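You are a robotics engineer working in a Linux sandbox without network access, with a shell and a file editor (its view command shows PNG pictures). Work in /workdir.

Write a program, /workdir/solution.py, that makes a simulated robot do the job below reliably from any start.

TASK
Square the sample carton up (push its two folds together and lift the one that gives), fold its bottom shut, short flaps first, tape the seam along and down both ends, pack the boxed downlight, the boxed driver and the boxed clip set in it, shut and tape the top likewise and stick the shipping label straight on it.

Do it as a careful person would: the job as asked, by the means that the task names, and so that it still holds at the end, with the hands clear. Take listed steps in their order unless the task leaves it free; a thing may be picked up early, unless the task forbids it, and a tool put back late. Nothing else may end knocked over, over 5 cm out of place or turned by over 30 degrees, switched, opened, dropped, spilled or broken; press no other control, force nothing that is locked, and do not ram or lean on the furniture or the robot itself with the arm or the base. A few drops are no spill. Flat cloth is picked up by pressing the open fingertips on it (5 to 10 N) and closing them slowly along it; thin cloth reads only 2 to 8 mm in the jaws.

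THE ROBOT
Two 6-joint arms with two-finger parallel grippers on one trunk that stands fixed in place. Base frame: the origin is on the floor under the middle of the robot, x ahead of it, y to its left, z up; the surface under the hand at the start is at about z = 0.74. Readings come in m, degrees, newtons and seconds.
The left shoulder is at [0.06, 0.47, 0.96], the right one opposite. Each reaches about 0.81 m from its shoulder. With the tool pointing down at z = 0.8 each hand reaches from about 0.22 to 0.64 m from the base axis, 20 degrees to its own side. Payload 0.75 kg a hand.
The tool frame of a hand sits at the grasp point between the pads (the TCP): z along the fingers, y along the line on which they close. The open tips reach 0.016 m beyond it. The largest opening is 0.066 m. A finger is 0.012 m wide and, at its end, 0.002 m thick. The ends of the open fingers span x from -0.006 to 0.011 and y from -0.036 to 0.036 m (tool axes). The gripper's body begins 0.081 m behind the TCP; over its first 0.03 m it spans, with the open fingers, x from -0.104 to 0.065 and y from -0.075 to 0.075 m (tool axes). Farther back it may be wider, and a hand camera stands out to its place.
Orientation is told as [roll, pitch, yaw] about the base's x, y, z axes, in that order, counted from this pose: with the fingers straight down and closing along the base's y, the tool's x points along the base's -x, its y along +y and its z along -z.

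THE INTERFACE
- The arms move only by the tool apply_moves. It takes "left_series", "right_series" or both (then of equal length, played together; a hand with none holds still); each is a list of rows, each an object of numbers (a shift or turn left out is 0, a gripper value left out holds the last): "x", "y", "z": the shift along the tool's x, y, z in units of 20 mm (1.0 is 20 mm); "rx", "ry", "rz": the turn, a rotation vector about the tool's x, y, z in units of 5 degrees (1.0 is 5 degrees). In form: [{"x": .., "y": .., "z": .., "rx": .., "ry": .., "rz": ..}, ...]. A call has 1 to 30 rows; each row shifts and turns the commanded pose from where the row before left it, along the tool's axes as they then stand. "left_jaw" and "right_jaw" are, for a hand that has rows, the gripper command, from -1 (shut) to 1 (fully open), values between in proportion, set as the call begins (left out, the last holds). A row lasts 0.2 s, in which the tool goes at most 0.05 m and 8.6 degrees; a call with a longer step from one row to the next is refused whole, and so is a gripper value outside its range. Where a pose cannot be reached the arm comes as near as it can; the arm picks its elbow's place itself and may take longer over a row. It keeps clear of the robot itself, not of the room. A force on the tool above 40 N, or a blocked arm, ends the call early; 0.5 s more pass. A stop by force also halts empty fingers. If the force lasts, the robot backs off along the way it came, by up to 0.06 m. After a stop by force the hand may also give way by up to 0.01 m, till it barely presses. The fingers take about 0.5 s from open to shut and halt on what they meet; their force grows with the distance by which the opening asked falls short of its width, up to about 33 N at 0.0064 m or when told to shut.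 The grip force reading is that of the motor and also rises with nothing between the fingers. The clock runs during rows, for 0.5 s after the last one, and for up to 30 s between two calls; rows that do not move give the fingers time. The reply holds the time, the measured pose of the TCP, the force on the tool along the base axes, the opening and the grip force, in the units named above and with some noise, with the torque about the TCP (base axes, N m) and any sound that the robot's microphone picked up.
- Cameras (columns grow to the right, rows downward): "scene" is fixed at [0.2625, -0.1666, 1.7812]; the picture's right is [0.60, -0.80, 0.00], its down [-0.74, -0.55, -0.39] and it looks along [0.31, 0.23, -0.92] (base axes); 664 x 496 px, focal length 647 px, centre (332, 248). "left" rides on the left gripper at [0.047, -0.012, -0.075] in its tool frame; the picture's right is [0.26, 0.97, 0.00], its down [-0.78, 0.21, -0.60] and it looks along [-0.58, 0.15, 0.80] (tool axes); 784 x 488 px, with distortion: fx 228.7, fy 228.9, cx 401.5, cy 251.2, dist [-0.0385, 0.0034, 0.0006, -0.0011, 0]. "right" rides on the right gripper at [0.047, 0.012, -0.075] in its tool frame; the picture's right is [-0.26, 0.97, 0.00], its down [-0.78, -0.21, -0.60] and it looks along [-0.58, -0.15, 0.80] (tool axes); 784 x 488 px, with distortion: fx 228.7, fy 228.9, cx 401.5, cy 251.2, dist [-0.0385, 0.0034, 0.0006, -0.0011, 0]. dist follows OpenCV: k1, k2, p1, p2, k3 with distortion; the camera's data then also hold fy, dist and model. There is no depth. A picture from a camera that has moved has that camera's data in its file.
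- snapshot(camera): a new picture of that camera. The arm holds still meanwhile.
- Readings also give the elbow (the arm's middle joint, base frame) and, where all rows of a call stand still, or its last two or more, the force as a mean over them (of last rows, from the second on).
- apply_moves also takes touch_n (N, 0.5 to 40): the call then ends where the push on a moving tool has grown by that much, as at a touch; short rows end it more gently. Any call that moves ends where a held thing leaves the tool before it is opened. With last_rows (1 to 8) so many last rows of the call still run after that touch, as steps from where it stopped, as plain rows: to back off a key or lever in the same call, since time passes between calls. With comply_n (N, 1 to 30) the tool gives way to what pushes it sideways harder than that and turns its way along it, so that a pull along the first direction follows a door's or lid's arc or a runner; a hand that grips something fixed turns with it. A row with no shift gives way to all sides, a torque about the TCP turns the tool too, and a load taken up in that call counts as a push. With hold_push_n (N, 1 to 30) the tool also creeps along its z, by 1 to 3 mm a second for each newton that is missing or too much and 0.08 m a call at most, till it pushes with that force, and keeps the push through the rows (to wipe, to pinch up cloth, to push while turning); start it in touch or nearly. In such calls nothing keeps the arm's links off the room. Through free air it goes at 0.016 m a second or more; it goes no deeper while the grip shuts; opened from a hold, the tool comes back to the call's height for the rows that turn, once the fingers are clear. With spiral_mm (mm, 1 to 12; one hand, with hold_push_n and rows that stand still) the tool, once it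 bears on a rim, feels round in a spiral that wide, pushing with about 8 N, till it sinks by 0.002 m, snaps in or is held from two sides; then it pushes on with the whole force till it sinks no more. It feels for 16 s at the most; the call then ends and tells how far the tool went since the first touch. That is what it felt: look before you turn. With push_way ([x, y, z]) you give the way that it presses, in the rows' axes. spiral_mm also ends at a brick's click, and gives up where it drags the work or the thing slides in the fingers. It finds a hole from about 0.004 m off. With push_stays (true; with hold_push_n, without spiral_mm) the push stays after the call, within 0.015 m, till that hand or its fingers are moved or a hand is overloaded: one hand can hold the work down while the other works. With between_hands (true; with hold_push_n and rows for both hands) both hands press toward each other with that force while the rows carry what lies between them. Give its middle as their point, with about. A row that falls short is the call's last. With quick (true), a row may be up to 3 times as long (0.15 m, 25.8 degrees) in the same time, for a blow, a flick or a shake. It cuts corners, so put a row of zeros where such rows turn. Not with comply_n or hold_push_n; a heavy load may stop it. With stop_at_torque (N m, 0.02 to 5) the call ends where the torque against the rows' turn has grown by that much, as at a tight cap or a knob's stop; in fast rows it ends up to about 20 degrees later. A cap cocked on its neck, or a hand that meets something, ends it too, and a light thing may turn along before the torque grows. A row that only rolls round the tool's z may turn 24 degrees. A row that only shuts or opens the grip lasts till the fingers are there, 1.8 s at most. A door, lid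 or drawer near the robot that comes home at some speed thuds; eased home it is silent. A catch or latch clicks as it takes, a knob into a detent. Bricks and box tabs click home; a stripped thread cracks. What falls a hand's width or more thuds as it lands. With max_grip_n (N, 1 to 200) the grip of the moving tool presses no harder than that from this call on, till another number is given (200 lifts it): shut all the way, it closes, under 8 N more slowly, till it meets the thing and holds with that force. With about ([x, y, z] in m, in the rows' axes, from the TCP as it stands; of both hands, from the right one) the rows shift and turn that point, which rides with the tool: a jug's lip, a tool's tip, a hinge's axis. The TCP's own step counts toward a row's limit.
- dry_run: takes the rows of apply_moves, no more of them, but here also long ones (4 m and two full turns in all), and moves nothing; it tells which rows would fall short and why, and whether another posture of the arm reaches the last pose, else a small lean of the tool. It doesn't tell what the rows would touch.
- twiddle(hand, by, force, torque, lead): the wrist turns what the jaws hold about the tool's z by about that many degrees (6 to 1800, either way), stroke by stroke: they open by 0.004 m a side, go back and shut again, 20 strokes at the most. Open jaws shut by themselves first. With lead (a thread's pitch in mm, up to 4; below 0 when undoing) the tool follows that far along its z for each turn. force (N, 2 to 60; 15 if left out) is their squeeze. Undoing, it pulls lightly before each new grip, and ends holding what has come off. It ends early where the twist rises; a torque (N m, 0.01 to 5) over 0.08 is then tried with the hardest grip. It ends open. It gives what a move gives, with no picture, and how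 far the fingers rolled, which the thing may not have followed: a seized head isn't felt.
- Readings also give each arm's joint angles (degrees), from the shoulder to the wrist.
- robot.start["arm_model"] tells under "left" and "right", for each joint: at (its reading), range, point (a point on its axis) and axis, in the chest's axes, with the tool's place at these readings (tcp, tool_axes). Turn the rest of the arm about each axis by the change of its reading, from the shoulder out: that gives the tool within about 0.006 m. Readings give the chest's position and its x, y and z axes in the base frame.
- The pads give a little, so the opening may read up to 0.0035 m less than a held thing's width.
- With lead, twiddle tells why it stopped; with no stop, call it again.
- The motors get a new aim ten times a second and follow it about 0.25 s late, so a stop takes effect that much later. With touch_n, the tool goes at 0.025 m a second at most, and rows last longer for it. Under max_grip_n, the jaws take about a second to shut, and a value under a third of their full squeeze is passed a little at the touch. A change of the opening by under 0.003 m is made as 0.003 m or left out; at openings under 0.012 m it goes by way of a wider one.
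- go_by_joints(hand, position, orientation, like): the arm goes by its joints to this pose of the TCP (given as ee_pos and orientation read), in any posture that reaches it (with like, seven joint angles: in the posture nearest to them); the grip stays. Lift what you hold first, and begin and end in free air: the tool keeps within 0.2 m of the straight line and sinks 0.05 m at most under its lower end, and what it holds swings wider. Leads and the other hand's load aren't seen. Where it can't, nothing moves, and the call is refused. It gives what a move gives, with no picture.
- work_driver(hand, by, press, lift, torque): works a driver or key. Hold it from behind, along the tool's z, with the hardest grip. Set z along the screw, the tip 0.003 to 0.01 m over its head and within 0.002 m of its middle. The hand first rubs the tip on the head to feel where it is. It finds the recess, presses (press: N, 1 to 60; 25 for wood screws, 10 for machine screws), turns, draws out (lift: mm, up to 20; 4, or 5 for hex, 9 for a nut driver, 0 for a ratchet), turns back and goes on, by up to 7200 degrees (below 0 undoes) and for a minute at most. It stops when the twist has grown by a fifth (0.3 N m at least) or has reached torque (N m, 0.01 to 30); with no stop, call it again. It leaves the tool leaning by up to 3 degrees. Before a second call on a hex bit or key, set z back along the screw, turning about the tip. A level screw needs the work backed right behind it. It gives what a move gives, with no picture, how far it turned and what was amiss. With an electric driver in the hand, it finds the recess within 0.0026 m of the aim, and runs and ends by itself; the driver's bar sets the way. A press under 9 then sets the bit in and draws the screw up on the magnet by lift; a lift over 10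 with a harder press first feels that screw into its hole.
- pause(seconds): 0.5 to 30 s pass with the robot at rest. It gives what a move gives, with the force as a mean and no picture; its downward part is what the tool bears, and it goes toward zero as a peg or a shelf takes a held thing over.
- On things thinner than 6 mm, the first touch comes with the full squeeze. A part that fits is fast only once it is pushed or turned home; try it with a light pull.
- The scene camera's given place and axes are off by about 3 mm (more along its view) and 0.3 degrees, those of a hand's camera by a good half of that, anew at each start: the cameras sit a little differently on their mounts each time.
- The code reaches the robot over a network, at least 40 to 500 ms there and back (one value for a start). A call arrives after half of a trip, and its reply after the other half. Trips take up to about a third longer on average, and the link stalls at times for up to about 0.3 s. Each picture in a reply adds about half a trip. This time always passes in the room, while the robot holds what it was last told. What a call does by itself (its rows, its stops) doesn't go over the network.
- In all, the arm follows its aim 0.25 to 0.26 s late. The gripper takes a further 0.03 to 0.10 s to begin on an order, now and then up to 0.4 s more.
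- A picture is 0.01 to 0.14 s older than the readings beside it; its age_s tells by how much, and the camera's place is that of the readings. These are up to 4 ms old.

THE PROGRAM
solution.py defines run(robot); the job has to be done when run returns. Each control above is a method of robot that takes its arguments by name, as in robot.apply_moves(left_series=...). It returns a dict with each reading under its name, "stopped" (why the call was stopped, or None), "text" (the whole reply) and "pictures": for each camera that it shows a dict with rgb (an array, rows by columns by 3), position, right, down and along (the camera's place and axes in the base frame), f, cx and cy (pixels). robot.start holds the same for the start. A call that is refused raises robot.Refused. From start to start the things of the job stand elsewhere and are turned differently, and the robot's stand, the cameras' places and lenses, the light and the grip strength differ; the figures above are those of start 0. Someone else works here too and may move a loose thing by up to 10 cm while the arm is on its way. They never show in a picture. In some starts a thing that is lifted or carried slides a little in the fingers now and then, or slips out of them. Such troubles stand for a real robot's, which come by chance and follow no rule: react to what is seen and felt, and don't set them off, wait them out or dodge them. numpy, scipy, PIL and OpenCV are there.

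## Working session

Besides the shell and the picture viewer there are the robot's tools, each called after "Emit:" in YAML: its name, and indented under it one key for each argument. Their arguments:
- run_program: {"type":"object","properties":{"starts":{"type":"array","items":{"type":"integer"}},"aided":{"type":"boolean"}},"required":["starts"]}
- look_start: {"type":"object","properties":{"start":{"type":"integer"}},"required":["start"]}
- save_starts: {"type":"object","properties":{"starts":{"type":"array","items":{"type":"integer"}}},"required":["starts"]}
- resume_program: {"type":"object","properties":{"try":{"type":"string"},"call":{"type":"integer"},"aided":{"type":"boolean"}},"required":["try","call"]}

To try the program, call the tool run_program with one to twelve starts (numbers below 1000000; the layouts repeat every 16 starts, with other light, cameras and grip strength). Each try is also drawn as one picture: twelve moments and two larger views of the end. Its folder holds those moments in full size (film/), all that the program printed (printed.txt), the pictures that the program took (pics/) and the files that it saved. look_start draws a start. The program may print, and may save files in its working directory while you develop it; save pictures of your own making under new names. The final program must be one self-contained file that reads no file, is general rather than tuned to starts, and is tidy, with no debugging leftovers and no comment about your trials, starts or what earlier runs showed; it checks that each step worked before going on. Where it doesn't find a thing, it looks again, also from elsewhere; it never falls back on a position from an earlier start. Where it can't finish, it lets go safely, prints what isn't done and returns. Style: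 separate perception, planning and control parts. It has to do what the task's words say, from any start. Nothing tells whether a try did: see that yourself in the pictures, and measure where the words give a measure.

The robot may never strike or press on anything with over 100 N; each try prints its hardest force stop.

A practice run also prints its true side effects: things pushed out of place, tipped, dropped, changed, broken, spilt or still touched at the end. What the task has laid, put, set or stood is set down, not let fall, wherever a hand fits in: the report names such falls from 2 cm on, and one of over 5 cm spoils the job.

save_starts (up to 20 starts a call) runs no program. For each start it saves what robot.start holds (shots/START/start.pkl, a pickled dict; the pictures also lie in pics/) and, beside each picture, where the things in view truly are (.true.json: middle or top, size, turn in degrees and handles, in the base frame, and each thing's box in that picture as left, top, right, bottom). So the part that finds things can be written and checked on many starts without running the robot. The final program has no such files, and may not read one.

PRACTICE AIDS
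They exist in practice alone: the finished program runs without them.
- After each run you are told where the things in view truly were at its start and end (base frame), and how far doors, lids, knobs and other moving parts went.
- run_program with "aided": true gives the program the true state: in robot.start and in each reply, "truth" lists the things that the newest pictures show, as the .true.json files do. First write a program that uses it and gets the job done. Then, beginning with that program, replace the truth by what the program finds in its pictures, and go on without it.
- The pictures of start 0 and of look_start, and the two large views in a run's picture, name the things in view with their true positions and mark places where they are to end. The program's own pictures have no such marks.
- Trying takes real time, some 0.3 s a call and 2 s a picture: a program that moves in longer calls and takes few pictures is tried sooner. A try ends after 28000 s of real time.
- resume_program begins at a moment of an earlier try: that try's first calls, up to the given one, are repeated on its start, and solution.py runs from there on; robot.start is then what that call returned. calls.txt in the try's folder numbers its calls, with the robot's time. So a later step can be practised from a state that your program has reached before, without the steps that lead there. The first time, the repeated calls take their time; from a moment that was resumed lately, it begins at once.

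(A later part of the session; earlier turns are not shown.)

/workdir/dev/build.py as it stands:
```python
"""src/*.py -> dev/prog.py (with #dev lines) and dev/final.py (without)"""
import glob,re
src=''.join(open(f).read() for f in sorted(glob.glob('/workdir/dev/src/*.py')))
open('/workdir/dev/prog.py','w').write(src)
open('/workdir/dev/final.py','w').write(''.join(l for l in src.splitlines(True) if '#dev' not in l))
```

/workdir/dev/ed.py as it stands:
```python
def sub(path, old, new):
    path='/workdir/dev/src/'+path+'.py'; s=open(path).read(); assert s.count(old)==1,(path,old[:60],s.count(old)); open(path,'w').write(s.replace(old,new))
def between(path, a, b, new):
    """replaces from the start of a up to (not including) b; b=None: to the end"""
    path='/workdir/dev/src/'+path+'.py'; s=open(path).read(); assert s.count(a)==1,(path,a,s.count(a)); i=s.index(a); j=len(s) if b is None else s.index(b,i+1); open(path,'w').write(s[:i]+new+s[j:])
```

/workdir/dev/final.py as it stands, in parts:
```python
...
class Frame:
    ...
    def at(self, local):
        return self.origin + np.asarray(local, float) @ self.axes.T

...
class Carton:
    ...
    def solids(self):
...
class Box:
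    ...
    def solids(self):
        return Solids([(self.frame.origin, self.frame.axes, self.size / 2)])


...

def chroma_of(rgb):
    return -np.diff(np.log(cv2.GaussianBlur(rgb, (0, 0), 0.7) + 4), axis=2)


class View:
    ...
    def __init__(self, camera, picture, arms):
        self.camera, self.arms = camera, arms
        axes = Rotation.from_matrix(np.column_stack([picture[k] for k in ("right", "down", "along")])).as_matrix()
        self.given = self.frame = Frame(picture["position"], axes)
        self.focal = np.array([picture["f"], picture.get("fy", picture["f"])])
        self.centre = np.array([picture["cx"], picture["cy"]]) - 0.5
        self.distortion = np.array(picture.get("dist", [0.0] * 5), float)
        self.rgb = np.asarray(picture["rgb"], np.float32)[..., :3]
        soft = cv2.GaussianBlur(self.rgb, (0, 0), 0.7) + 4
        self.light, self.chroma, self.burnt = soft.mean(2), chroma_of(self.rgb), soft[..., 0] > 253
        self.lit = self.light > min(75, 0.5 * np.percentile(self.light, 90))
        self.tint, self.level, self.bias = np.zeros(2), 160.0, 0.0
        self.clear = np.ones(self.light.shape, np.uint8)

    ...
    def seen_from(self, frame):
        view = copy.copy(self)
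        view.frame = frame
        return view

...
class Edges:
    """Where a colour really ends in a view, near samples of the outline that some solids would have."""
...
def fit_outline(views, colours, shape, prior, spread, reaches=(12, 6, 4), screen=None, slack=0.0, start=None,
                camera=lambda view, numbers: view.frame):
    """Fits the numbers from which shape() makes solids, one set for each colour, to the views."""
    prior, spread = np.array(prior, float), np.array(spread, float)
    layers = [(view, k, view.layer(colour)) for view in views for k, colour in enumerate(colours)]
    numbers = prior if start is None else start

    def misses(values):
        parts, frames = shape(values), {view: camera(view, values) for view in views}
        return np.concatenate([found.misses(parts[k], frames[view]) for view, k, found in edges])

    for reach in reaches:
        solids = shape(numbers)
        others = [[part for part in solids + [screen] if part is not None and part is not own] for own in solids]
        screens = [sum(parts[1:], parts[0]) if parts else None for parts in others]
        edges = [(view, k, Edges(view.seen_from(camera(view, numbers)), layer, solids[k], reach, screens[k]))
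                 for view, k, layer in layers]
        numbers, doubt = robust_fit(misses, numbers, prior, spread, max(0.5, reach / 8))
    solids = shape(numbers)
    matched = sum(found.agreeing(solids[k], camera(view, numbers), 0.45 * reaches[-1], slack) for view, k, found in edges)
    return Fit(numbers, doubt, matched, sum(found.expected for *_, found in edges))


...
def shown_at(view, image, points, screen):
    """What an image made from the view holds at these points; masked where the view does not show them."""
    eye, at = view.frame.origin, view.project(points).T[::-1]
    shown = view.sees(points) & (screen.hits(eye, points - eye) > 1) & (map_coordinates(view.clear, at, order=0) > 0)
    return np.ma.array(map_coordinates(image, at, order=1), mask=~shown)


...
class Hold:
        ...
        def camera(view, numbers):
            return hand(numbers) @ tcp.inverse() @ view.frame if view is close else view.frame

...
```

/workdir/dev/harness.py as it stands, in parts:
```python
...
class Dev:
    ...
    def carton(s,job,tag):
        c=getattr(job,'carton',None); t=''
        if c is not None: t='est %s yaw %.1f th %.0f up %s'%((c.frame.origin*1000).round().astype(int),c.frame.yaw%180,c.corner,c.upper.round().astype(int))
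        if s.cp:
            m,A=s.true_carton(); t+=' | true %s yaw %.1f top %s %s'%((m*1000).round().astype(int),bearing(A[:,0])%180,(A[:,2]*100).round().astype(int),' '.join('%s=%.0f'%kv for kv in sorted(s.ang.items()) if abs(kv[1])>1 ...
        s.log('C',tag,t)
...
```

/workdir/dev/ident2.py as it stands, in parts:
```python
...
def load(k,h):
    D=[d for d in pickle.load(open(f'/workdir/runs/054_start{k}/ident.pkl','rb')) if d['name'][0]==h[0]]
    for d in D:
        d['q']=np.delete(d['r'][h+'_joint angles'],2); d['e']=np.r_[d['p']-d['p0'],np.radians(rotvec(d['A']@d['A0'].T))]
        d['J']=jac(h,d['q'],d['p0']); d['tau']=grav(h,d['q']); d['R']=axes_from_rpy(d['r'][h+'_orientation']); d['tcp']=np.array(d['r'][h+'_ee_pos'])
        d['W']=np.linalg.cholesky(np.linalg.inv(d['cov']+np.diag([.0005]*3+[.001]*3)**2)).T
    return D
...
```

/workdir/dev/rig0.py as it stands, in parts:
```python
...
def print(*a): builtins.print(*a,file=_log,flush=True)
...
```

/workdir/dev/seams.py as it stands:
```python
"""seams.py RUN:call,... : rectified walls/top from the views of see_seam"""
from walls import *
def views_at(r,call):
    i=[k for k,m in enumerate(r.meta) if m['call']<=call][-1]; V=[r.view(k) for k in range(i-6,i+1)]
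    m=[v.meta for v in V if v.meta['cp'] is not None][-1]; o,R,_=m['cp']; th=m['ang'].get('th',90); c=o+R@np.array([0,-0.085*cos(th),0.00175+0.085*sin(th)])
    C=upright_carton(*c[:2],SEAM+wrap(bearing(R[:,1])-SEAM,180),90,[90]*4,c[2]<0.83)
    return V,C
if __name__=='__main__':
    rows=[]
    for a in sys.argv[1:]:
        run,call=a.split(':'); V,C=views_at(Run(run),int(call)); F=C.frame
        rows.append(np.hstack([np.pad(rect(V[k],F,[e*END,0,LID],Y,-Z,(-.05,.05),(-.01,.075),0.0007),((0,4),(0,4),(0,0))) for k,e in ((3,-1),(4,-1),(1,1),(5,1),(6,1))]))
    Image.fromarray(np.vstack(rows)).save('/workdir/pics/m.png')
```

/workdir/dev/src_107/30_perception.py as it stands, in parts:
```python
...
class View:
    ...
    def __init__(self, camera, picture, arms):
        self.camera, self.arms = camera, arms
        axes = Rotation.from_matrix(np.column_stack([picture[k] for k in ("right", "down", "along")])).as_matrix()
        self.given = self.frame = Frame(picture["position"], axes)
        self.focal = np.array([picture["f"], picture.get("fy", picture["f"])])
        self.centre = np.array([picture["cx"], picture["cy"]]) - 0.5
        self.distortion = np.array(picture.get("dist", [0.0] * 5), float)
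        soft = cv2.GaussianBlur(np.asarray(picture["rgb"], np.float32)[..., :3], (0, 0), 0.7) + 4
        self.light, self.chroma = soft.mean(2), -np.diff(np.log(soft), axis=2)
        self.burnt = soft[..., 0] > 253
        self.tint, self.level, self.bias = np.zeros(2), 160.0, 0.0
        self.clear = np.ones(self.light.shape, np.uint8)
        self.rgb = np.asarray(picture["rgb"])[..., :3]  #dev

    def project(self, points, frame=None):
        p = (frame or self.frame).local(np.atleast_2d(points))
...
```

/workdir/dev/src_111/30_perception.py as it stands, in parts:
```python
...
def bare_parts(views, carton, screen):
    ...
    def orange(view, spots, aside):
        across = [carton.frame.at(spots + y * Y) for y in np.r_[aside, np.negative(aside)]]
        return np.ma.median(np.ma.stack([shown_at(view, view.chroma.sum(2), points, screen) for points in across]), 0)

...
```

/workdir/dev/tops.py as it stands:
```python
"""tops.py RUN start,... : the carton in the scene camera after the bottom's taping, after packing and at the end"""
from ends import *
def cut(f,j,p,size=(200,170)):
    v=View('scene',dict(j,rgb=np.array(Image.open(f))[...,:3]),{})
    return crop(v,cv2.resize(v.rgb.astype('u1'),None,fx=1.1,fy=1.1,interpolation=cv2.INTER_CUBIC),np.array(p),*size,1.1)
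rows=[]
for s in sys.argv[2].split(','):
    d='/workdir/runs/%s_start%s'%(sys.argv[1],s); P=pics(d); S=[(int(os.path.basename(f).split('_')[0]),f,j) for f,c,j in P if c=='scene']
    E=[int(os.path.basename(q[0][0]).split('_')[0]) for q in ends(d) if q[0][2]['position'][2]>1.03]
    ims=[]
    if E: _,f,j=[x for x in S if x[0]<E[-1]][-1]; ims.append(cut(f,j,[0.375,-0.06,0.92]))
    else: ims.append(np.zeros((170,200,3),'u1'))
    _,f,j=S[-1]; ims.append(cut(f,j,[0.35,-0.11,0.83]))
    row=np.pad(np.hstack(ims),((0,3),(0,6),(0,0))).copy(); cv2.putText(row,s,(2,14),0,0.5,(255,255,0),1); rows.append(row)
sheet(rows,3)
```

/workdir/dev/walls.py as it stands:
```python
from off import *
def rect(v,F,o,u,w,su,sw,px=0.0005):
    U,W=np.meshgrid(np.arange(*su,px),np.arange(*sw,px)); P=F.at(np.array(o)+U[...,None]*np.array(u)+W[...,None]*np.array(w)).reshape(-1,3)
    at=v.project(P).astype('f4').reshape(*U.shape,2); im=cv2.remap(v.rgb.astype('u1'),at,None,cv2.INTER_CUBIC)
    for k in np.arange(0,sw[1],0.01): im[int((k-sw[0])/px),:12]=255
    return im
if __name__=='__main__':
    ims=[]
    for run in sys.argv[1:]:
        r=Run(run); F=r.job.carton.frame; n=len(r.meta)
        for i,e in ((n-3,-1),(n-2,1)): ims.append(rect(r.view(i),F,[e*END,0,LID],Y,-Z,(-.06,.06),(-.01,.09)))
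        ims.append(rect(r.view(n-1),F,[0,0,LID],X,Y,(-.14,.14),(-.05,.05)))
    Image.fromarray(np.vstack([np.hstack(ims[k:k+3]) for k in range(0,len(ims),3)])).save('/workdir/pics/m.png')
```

```bash
cd /workdir; sed -n 40,75p runs/117_start429/calls.txt; echo; sed -n 40,75p runs/117_start434/calls.txt; ls -la --time-style=full-iso runs/117_start*/film.png runs/117_start434/*.txt runs/117_start434/pics | tail -70
```

```text
40 64.4 s apply_moves
41 66.0 s pause
42 66.2 s snapshot
43 69.1 s apply_moves
44 70.7 s pause
45 70.9 s snapshot
46 74.2 s apply_moves
47 75.8 s pause
48 76.0 s snapshot
49 79.1 s apply_moves
50 80.7 s pause
51 80.9 s snapshot
52 83.4 s apply_moves
53 85.0 s pause
54 85.2 s snapshot
55 88.0 s apply_moves
56 89.6 s pause
57 89.8 s snapshot
58 93.5 s apply_moves
59 95.1 s pause
60 95.3 s snapshot
61 97.6 s apply_moves
62 99.2 s pause
63 99.5 s snapshot
64 104.6 s apply_moves
65 105.5 s go_by_joints
66 107.1 s pause
67 107.5 s snapshot
68 108.2 s snapshot
69 108.8 s snapshot
70 109.6 s snapshot
71 110.3 s snapshot
72 111.0 s snapshot
73 117.6 s apply_moves
74 119.4 s pause
75 119.8 s snapshot

40 60.4 s apply_moves
41 61.9 s pause
42 62.0 s snapshot
43 64.8 s apply_moves
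44 66.4 s pause
45 66.5 s snapshot
46 69.7 s apply_moves
47 71.2 s pause
48 71.4 s snapshot
49 74.3 s apply_moves
50 75.9 s pause
51 76.0 s snapshot
52 78.5 s apply_moves
53 80.0 s pause
54 80.1 s snapshot
55 82.7 s apply_moves
56 84.3 s pause
57 84.4 s snapshot
58 88.1 s apply_moves
59 89.7 s pause
60 89.9 s snapshot
61 92.0 s apply_moves
62 93.6 s pause
63 93.7 s snapshot
64 99.0 s apply_moves
65 99.8 s go_by_joints
-rw-r--r-- 1 agent agent 1392470 1970-01-01 00:00:00.000000000 +0000 runs/117_start320/film.png
-rw-r--r-- 1 agent agent 1304532 1970-01-01 00:00:00.000000000 +0000 runs/117_start321/film.png
-rw-r--r-- 1 agent agent 1283414 1970-01-01 00:00:00.000000000 +0000 runs/117_start325/film.png
-rw-r--r-- 1 agent agent 1379667 1970-01-01 00:00:00.000000000 +0000 runs/117_start329/film.png
-rw-r--r-- 1 agent agent 1387397 1970-01-01 00:00:00.000000000 +0000 runs/117_start330/film.png
-rw-r--r-- 1 agent agent 1355999 1970-01-01 00:00:00.000000000 +0000 runs/117_start332/film.png
-rw-r--r-- 1 agent agent 1347535 1970-01-01 00:00:00.000000000 +0000 runs/117_start336/film.png
-rw-r--r-- 1 agent agent 1275789 1970-01-01 00:00:00.000000000 +0000 runs/117_start382/film.png
-rw-r--r-- 1 agent agent 1271768 1970-01-01 00:00:00.000000000 +0000 runs/117_start407/film.png
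-rw-r--r-- 1 agent agent 1302460 1970-01-01 00:00:00.000000000 +0000 runs/117_start427/film.png
-rw-r--r-- 1 agent agent 1319903 1970-01-01 00:00:00.000000000 +0000 runs/117_start429/film.png
-rw-r--r-- 1 agent agent    1237 1970-01-01 00:00:00.000000000 +0000 runs/117_start434/calls.txt
-rw-r--r-- 1 agent agent 1330427 1970-01-01 00:00:00.000000000 +0000 runs/117_start434/film.png
-rw-r--r-- 1 agent agent       0 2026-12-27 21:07:57.459006766 +0000 runs/117_start434/printed.txt

runs/117_start434/pics:
total 12880
drwxr-xr-x 2 agent agent   4096 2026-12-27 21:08:44.219809849 +0000 .
drwxr-xr-x 4 agent agent   4096 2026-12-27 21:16:26.550903579 +0000 ..
-rw-r--r-- 1 agent agent    275 1970-01-01 00:00:00.000000000 +0000 000_left.json
-rw-r--r-- 1 agent agent 489677 1970-01-01 00:00:00.000000000 +0000 000_left.png
-rw-r--r-- 1 agent agent    280 1970-01-01 00:00:00.000000000 +0000 000_right.json
-rw-r--r-- 1 agent agent 560355 1970-01-01 00:00:00.000000000 +0000 000_right.png
-rw-r--r-- 1 agent agent    198 1970-01-01 00:00:00.000000000 +0000 000_scene.json
-rw-r--r-- 1 agent agent 468666 1970-01-01 00:00:00.000000000 +0000 000_scene.png
-rw-r--r-- 1 agent agent    198 1970-01-01 00:00:00.000000000 +0000 001_scene.json
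-rw-r--r-- 1 agent agent 468612 1970-01-01 00:00:00.000000000 +0000 001_scene.png
-rw-r--r-- 1 agent agent    198 1970-01-01 00:00:00.000000000 +0000 006_scene.json
-rw-r--r-- 1 agent agent 458618 1970-01-01 00:00:00.000000000 +0000 006_scene.png
-rw-r--r-- 1 agent agent    278 1970-01-01 00:00:00.000000000 +0000 007_left.json
-rw-r--r-- 1 agent agent 490155 1970-01-01 00:00:00.000000000 +0000 007_left.png
-rw-r--r-- 1 agent agent    276 1970-01-01 00:00:00.000000000 +0000 008_right.json
-rw-r--r-- 1 agent agent 559405 1970-01-01 00:00:00.000000000 +0000 008_right.png
-rw-r--r-- 1 agent agent    278 1970-01-01 00:00:00.000000000 +0000 011_left.json
-rw-r--r-- 1 agent agent 493354 1970-01-01 00:00:00.000000000 +0000 011_left.png
-rw-r--r-- 1 agent agent    279 1970-01-01 00:00:00.000000000 +0000 015_left.json
-rw-r--r-- 1 agent agent 499533 1970-01-01 00:00:00.000000000 +0000 015_left.png
-rw-r--r-- 1 agent agent    277 1970-01-01 00:00:00.000000000 +0000 019_left.json
-rw-r--r-- 1 agent agent 503856 1970-01-01 00:00:00.000000000 +0000 019_left.png
-rw-r--r-- 1 agent agent    276 1970-01-01 00:00:00.000000000 +0000 022_left.json
-rw-r--r-- 1 agent agent 470248 1970-01-01 00:00:00.000000000 +0000 022_left.png
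-rw-r--r-- 1 agent agent    277 1970-01-01 00:00:00.000000000 +0000 026_left.json
-rw-r--r-- 1 agent agent 503182 1970-01-01 00:00:00.000000000 +0000 026_left.png
-rw-r--r-- 1 agent agent    275 1970-01-01 00:00:00.000000000 +0000 030_left.json
-rw-r--r-- 1 agent agent 492434 1970-01-01 00:00:00.000000000 +0000 030_left.png
-rw-r--r-- 1 agent agent    279 1970-01-01 00:00:00.000000000 +0000 034_left.json
-rw-r--r-- 1 agent agent 502435 1970-01-01 00:00:00.000000000 +0000 034_left.png
-rw-r--r-- 1 agent agent    275 1970-01-01 00:00:00.000000000 +0000 038_left.json
-rw-r--r-- 1 agent agent 494551 1970-01-01 00:00:00.000000000 +0000 038_left.png
-rw-r--r-- 1 agent agent    279 1970-01-01 00:00:00.000000000 +0000 041_left.json
-rw-r--r-- 1 agent agent 500655 1970-01-01 00:00:00.000000000 +0000 041_left.png
-rw-r--r-- 1 agent agent    277 1970-01-01 00:00:00.000000000 +0000 047_right.json
-rw-r--r-- 1 agent agent 559902 1970-01-01 00:00:00.000000000 +0000 047_right.png
-rw-r--r-- 1 agent agent    279 1970-01-01 00:00:00.000000000 +0000 051_right.json
-rw-r--r-- 1 agent agent 570910 1970-01-01 00:00:00.000000000 +0000 051_right.png
-rw-r--r-- 1 agent agent    282 1970-01-01 00:00:00.000000000 +0000 055_right.json
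-rw-r--r-- 1 agent agent 572463 1970-01-01 00:00:00.000000000 +0000 055_right.png
-rw-r--r-- 1 agent agent    278 1970-01-01 00:00:00.000000000 +0000 058_right.json
-rw-r--r-- 1 agent agent 556343 1970-01-01 00:00:00.000000000 +0000 058_right.png
-rw-r--r-- 1 agent agent    276 1970-01-01 00:00:00.000000000 +0000 062_right.json
-rw-r--r-- 1 agent agent 560340 1970-01-01 00:00:00.000000000 +0000 062_right.png
-rw-r--r-- 1 agent agent    278 1970-01-01 00:00:00.000000000 +0000 066_right.json
-rw-r--r-- 1 agent agent 564128 1970-01-01 00:00:00.000000000 +0000 066_right.png
-rw-r--r-- 1 agent agent    278 1970-01-01 00:00:00.000000000 +0000 069_right.json
-rw-r--r-- 1 agent agent 568191 1970-01-01 00:00:00.000000000 +0000 069_right.png
-rw-r--r-- 1 agent agent    282 1970-01-01 00:00:00.000000000 +0000 073_right.json
-rw-r--r-- 1 agent agent 567157 1970-01-01 00:00:00.000000000 +0000 073_right.png
-rw-r--r-- 1 agent agent    280 1970-01-01 00:00:00.000000000 +0000 077_right.json
-rw-r--r-- 1 agent agent 565211 1970-01-01 00:00:00.000000000 +0000 077_right.png
```

```bash
cd /workdir; cat > /tmp/e.py <<'EOF'
from ed import *
sub('30_perception','''def chroma_of(rgb):
    return -np.diff(np.log(cv2.GaussianBlur(rgb, (0, 0), 0.7) + 4), axis=2)
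''','''def softened(rgb):
    return cv2.GaussianBlur(np.asarray(rgb, np.float32), (0, 0), 0.7) + 4


def chroma_of(rgb):
    return -np.diff(np.log(softened(rgb)), axis=2)
''')
sub('30_perception','''        self.rgb = np.asarray(picture["rgb"], np.float32)[..., :3]
        soft = cv2.GaussianBlur(self.rgb, (0, 0), 0.7) + 4
''','''        self.rgb = np.asarray(picture["rgb"])[..., :3]
        soft = softened(self.rgb)
''')
sub('30_perception','''    layers = [(view, k, view.layer(colour)) for view in views for k, colour in enumerate(colours)]
''','''    layers = {(view, colour): view.layer(colour) for view in views for colour in set(colours)}
''')
sub('30_perception','''        edges = [(view, k, Edges(view.seen_from(camera(view, numbers)), layer, solids[k], reach, screens[k]))
                 for view, k, layer in layers]
''','''        edges = [(view, k, Edges(view.seen_from(camera(view, numbers)), layers[view, colour], solids[k], reach, screens[k]))
                 for view in views for k, colour in enumerate(colours)]
''')
EOF
./py /tmp/e.py; python3 dev/build.py; awk 'length>125' dev/final.py; ./py dev/t_mem.py 110_start237; ./py -c "
import pickle
s=pickle.load(open('/workdir/shots/434/start.pkl','rb')); print({k:(v['rgb'].dtype,v['rgb'].shape,v['rgb'].flags['C_CONTIGUOUS']) for k,v in s['pictures'].items()})"
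```

```text
python now 12 MB peak 12 MB 0.0 s
imports now 96 MB peak 95 MB 0.6 s
run now 102 MB peak 102 MB 0.6 s
22 views now 265 MB peak 275 MB 2.2 s
{'rgb': ('uint8', 1147), 'light': ('float32', 1530), 'chroma': ('float32', 3060), 'burnt': ('bool', 382), 'lit': ('bool', 382), 'clear': ('uint8', 382)}
tints now 271 MB peak 275 MB 3.3 s
guess now 278 MB peak 295 MB 3.7 s
calibrate now 282 MB peak 295 MB 11.7 s
[ 331.8 -157.1   77.3] [100.  96. 100. 100.  99.  98. 100.  99. 100. 100. 100. 100.  98.  95. 100.  90.  99. 100. 100.  97.  98. 100.]
table now 290 MB peak 295 MB 12.3 s
(np.float64(0.18800000000000006), np.float64(0.5040000000000012)) [660.  40. 740.]
label now 274 MB peak 297 MB 13.3 s
[ 720.2 -278.5  815. ] -12.560050165248017
gun now 274 MB peak 317 MB 16.2 s
[ 482.6 -423.1  769. ] 9.720939011089863
downlight now 274 MB peak 317 MB 19.1 s
[544.8 236.7 761. ] 69.07838132575219
driver now 298 MB peak 317 MB 20.0 s
[356.3 310.  756. ] 36.21755496094004
clip set now 298 MB peak 317 MB 20.9 s
[264.  186.6 755. ] 13.29502402567414
{'scene': (dtype('uint8'), (496, 664, 3), True), 'right': (dtype('uint8'), (488, 784, 3), True), 'left': (dtype('uint8'), (488, 784, 3), True)}
```

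```bash
cd /workdir; ./py dev/tops.py 117 407,429,320,321,329,336,325,382,330,332,427; cp pics/m.png pics/m_tops.png; ./py dev/ends.py 117 407,429,320,321,329,336,325,382,330,332,427
```

```text
407 ['461_right.png', '831_right.png']
429 ['460_right.png', '821_right.png']
320 ['821_right.png']
321 ['436_right.png', '807_right.png']
329 ['434_right.png', '809_right.png']
336 ['413_right.png', '778_right.png']
325 ['410_right.png', '776_right.png']
382 ['476_right.png', '847_right.png']
330 ['442_right.png', '806_right.png']
332 ['462_right.png', '817_right.png']
427 ['433_right.png', '559_right.png', '927_right.png', '1017_right.png']
```

```bash
cd /workdir; cat > /tmp/e.py <<'EOF'
from ed import *
sub('30_perception','''    return -np.diff(np.log(softened(rgb)), axis=2)
''','''    return (-np.diff(np.log(softened(rgb)), axis=2)).astype(np.float16)
''')
sub('30_perception','view.chroma.sum(2)','view.chroma.sum(2, np.float32)')
EOF
./py /tmp/e.py; python3 dev/build.py; awk 'length>125' dev/final.py; ./py dev/t_mem.py 110_start237; grep -n "chroma" dev/final.py | cut -c1-160; sed -n 618,665p dev/src/30_perception.py
```

```text
        return np.ma.median(np.ma.stack([shown_at(view, view.chroma.sum(2, np.float32), points, screen) for points in across]), 0)
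python now 12 MB peak 12 MB 0.0 s
imports now 96 MB peak 96 MB 0.6 s
run now 102 MB peak 102 MB 0.6 s
22 views now 242 MB peak 242 MB 2.3 s
{'rgb': ('uint8', 1147), 'light': ('float32', 1530), 'chroma': ('float16', 1530), 'burnt': ('bool', 382), 'lit': ('bool', 382), 'clear': ('uint8', 382)}
tints now 243 MB peak 243 MB 3.4 s
guess now 247 MB peak 264 MB 3.8 s
calibrate now 249 MB peak 264 MB 12.1 s
[ 331.8 -157.1   77.3] [100.  96. 100. 100.  99.  98. 100.  99. 100. 100. 100. 100.  98.  95. 100.  90.  99. 100. 100.  97.  98. 100.]
table now 251 MB peak 264 MB 12.8 s
(np.float64(0.18800000000000006), np.float64(0.5040000000000012)) [660.  40. 740.]
label now 235 MB peak 264 MB 13.8 s
[ 720.2 -278.5  815. ] -12.563752801238486
gun now 235 MB peak 284 MB 17.0 s
[ 482.6 -423.1  769. ] 9.72027708291097
downlight now 236 MB peak 284 MB 20.2 s
[544.8 236.7 761. ] 69.07757060814829
driver now 235 MB peak 284 MB 21.2 s
[356.3 310.  756. ] 36.218147132760194
clip set now 235 MB peak 284 MB 22.2 s
[264.  186.6 755. ] 13.29615027132202
473:    chroma: tuple
503:def chroma_of(rgb):
519:        self.light, self.chroma, self.burnt = soft.mean(2), chroma_of(self.rgb), soft[..., 0] > 253
575:        chroma, burnt = self.plan(self.chroma, TABLE)[lit], self.plan(self.burnt, TABLE)[lit] > 0
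577:        counts = cv2.GaussianBlur(np.histogram2d(*chroma.T, bins=[bins, bins])[0], (0, 0), 1.5)
578:        da, db = (round(c / 0.01) for c in CARD.chroma)
581:        card = (np.abs(chroma - tint - CARD.chroma) < 0.05).all(1)
584:        tint = np.median(chroma[card], 0) - CARD.chroma
585:        table = (np.abs(chroma - tint) < [0.15, 0.05]).all(1) & ~burnt
587:            tint[0] = np.median(chroma[table, 0])
591:        self.tint, self.chroma = tint, chroma_of(self.unclipped(*tint + PAPER.chroma))
597:        """The picture with burnt-out green and blue raised to what a thing of this chroma would have there."""
604:        a, b = np.moveaxis(self.chroma - self.tint.astype(np.float32), 2, 0)
613:        ca, cb = colour.chroma
1109:        return np.ma.median(np.ma.stack([shown_at(view, view.chroma.sum(2, np.float32), points, screen) for points in across]), 0)
                fit, carton = other_fit, other
        if fit.share > 0.8:
            break
    DEV.fits = "%d/%d doubt %.1f %s %s" % (fit.matched, fit.expected, fit.doubt[:2].max() * 1000, [int(f[0].merit) for f in found], DEV.gains)  #dev
    return carton if fit.share > 0.6 and fit.matched >= 40 and fit.doubt[:2].max() < 0.0015 else None


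def shown_at(view, image, points, screen):
    """What an image made from the view holds at these points; masked where the view does not show them."""
    eye, at = view.frame.origin, view.project(points).T[::-1]
    shown = view.sees(points) & (screen.hits(eye, points - eye) > 1) & (map_coordinates(view.clear, at, order=0) > 0)
    return np.ma.array(map_coordinates(image, at, order=1), mask=~shown)


def seen_inside(views, carton, name):
    """How much of a box is to be seen in the open carton, as a share of its top."""
    length, width, height = BOX_SIZES[name]
    grid = itertools.product(np.arange(-LENGTH / 2, LENGTH / 2, CELL), np.arange(-WIDTH / 2, WIDTH / 2, CELL))
    points = carton.frame.at([(x, y, height - SHORT_HINGE) for x, y in grid])
    shares = [shown_at(view, view.layer(BOX_COLOURS[name])[0], points, carton.solids()) for view in views]
    return max((share.filled(0) > 0.6).sum() for share in shares) * CELL ** 2 / (length * width)


def seam_spots(part):
    """Points along the middle of a part of the seam, in the carton's frame."""
    if part == TOP:
        return np.array([[x, 0.0, LID + 0.001] for x in np.arange(-0.11, 0.111, 0.01)])
    return np.array([[part * (END + 0.001), 0.0, LID - down] for down in (0.012, 0.031, 0.05)])


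def bare_parts(views, carton, screen):
    """The parts of the seam with a spot that is seen to be hardly more orange than the card beside it."""
    def orange(view, spots, aside):
        across = [carton.frame.at(spots + y * Y) for y in np.r_[aside, np.negative(aside)]]
        return np.ma.median(np.ma.stack([shown_at(view, view.chroma.sum(2, np.float32), points, screen) for points in across]), 0)

    def contrasts(spots):
        seen = [orange(view, spots, (0.006, 0.012)) - orange(view, spots, (0.04, 0.05)) for view in views]
        return np.ma.median(np.ma.stack(seen), 0)

    DEV.log("   seam", *[(contrasts(seam_spots(part)) * 100).filled(-99).astype(int) for part in SEAM_PARTS])  #dev
    return [part for part in SEAM_PARTS if (contrasts(seam_spots(part)) < 0.18).filled(False).any()]


HELD_GUN_COLOURS = [GLOSSY_RED, HUB, HUB, TAPE]


def held_gun_parts(frame):
```

View /workdir/pics/m_tops.png

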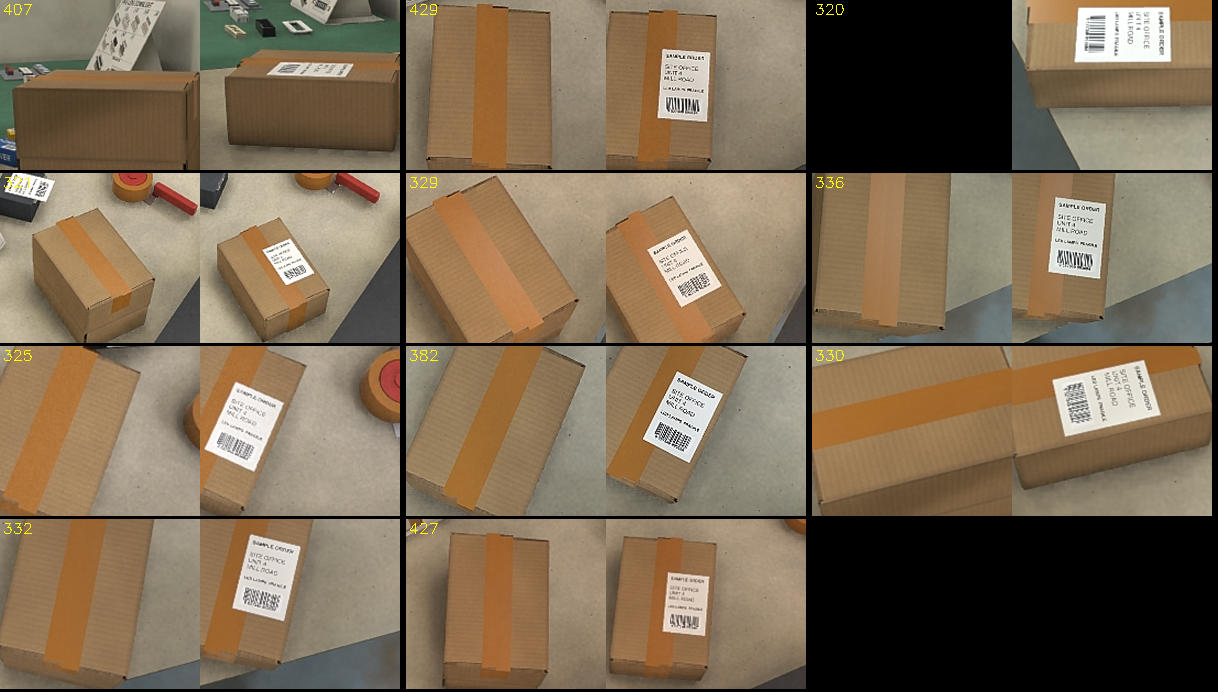

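View /workdir/pics/m.png

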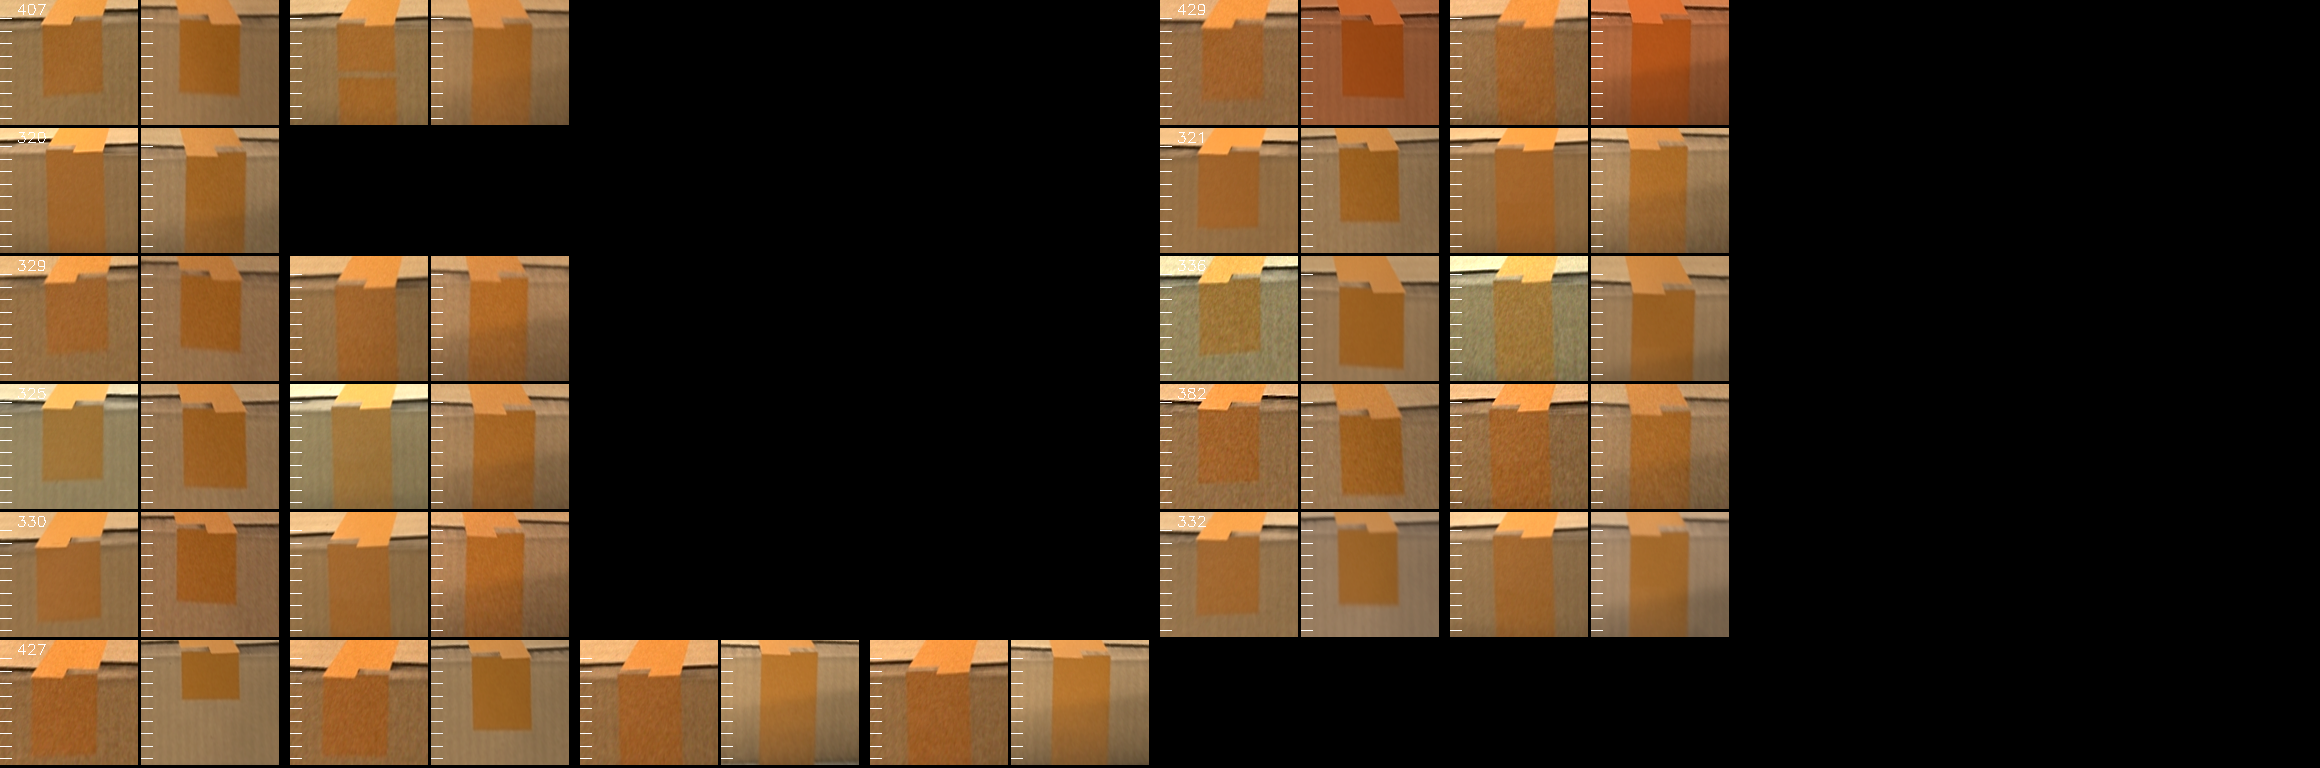

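```bash
cd /workdir; cat > /tmp/e.py <<'EOF'
from ed import *
sub('30_perception','''        across = [carton.frame.at(spots + y * Y) for y in np.r_[aside, np.negative(aside)]]
        return np.ma.median(np.ma.stack([shown_at(view, view.chroma.sum(2, np.float32), points, screen) for points in across]), 0)
''','''        across = [carton.frame.at(spots + y * Y) for y in np.r_[aside, np.negative(aside)]]
        warmth = view.chroma.sum(2, np.float32)
        return np.ma.median(np.ma.stack([shown_at(view, warmth, points, screen) for points in across]), 0)
''')
EOF
./py /tmp/e.py; python3 dev/build.py; awk 'length>125' dev/final.py; cat dev/t_seam.py | head -30; grep -n "def bare_parts" -A14 dev/final.py; ls dev/t_cast.py
```

```text
from seams import *
import re
class D:
    def log(s,*a): s.a=a
    def __getattr__(s,n): return lambda *a,**k:None
for d in sorted(glob.glob('/workdir/runs/%s*'%sys.argv[1])):
    r=Run(d); L=[(int(l.split('/')[0]),l) for l in open(d+'/log.txt') if re.search(r'  seam \[',l)]
    out=[]
    for call,l in L[:1]+L[-1:]:
        V,C=views_at(r,call); prog.DEV=D(); b=bare_parts(V,C); a=prog.DEV.a; out.append('%s %d %s %s'%(a[1],a[2].min(),a[3],b))
    print(d[-2:],' ; '.join(out))
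1105:def bare_parts(views, carton, screen):
1106-    """The parts of the seam with a spot that is seen to be hardly more orange than the card beside it."""
1107-    def orange(view, spots, aside):
1108-        across = [carton.frame.at(spots + y * Y) for y in np.r_[aside, np.negative(aside)]]
1109-        warmth = view.chroma.sum(2, np.float32)
1110-        return np.ma.median(np.ma.stack([shown_at(view, warmth, points, screen) for points in across]), 0)
1111-
1112-    def contrasts(spots):
1113-        seen = [orange(view, spots, (0.006, 0.012)) - orange(view, spots, (0.04, 0.05)) for view in views]
1114-        return np.ma.median(np.ma.stack(seen), 0)
1115-
1116-    return [part for part in SEAM_PARTS if (contrasts(seam_spots(part)) < 0.18).filled(False).any()]
1117-
1118-
1119-HELD_GUN_COLOURS = [GLOSSY_RED, HUB, HUB, TAPE]
dev/t_cast.py
```

```bash
cd /workdir; sed -i 's/b=bare_parts(V,C)/b=bare_parts(V,C,r.job.scene.obstacles())/' dev/t_seam.py; ./py dev/t_seam.py '110_start30[0-2]' 2>&1 | cut -c1-260; grep -h "  seam \[" runs/110_start30[0-2]/log.txt | cut -c1-260
```

```text
00 [46 44 38] 48 [44 46 49] [] ; [45 39 41] 50 [45 47 16] [1]
01 [44 48 22] 48 [43 43  6] [1] ; [47 40 26] 53 [44 45 16] [1]
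02 [47 23  0] 45 [77 71 69] [-1] ; [ 43  41 -13] 49 [62 61 57] [-1]
472/973    seam [44 46 45] [48 50 48 50 55 54 53 53 54 53 54 54 54 54 53 52 53 54 54 53 54 50 50] [89 84 79]
872/1743    seam [44 44 46] [52 53 53 53 55 53 54 53 53 53 52 53 51 54 52 53 52 53 50 50 50 49 52] [63 56 53]
509/1147    seam [50 51 49] [52 48 49 51 51 51 53 53 53 53 53 56 55 53 52 56 57 57 55 56 54 54 56] [92 87 81]
955/2103    seam [39 41 48] [59 59 49 25  0  0  0 -1  0  0  0  0  0  0  0  0  0  0 -1  0  0  0  0] [ 0 69 64]
1085/2359    seam [41 41 47] [58 57 55 56 54 54 55 54 54 53 53 53 53 53 53 52 55 53 53 53 53 54 63] [74 69 61]
505/981    seam [50 49 48] [49 44 50 52 54 54 54 54 52 53 52 53 52 51 53 51 52 53 52 50 51 50 51] [84 79 76]
931/1767    seam [43 45 53] [57 54 54 51 52 51 52 54 54 55 53 52 51 50 50 52 51 52 52 51 52 50 53] [68 65 54]
```

```bash
cd /workdir; sed 's/^import re/import re\nprog.chroma_of=lambda rgb:-np.diff(np.log(prog.softened(rgb)),axis=2)/' dev/t_seam.py > /tmp/t_seam32.py; ./py /tmp/t_seam32.py '110_start30[0-2]' 2>&1 | cut -c1-260; cat dev/seams.py | head -20; cmp dev/final.py solution.py && echo same
```

```text
00 [46 44 38] 48 [44 46 49] [] ; [45 39 41] 50 [45 47 16] [1]
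01 [44 48 22] 48 [43 43  6] [1] ; [47 40 26] 53 [44 45 16] [1]
02 [47 23  0] 45 [77 71 69] [-1] ; [ 43  41 -13] 49 [62 61 57] [-1]
"""seams.py RUN:call,... : rectified walls/top from the views of see_seam"""
from walls import *
def views_at(r,call):
    i=[k for k,m in enumerate(r.meta) if m['call']<=call][-1]; V=[r.view(k) for k in range(i-6,i+1)]
    m=[v.meta for v in V if v.meta['cp'] is not None][-1]; o,R,_=m['cp']; th=m['ang'].get('th',90); c=o+R@np.array([0,-0.085*cos(th),0.00175+0.085*sin(th)])
    C=upright_carton(*c[:2],SEAM+wrap(bearing(R[:,1])-SEAM,180),90,[90]*4,c[2]<0.83)
    return V,C
if __name__=='__main__':
    rows=[]
    for a in sys.argv[1:]:
        run,call=a.split(':'); V,C=views_at(Run(run),int(call)); F=C.frame
        rows.append(np.hstack([np.pad(rect(V[k],F,[e*END,0,LID],Y,-Z,(-.05,.05),(-.01,.075),0.0007),((0,4),(0,4),(0,0))) for k,e in ((3,-1),(4,-1),(1,1),(5,1),(6,1))]))
    Image.fromarray(np.vstack(rows)).save('/workdir/pics/m.png')
same
```

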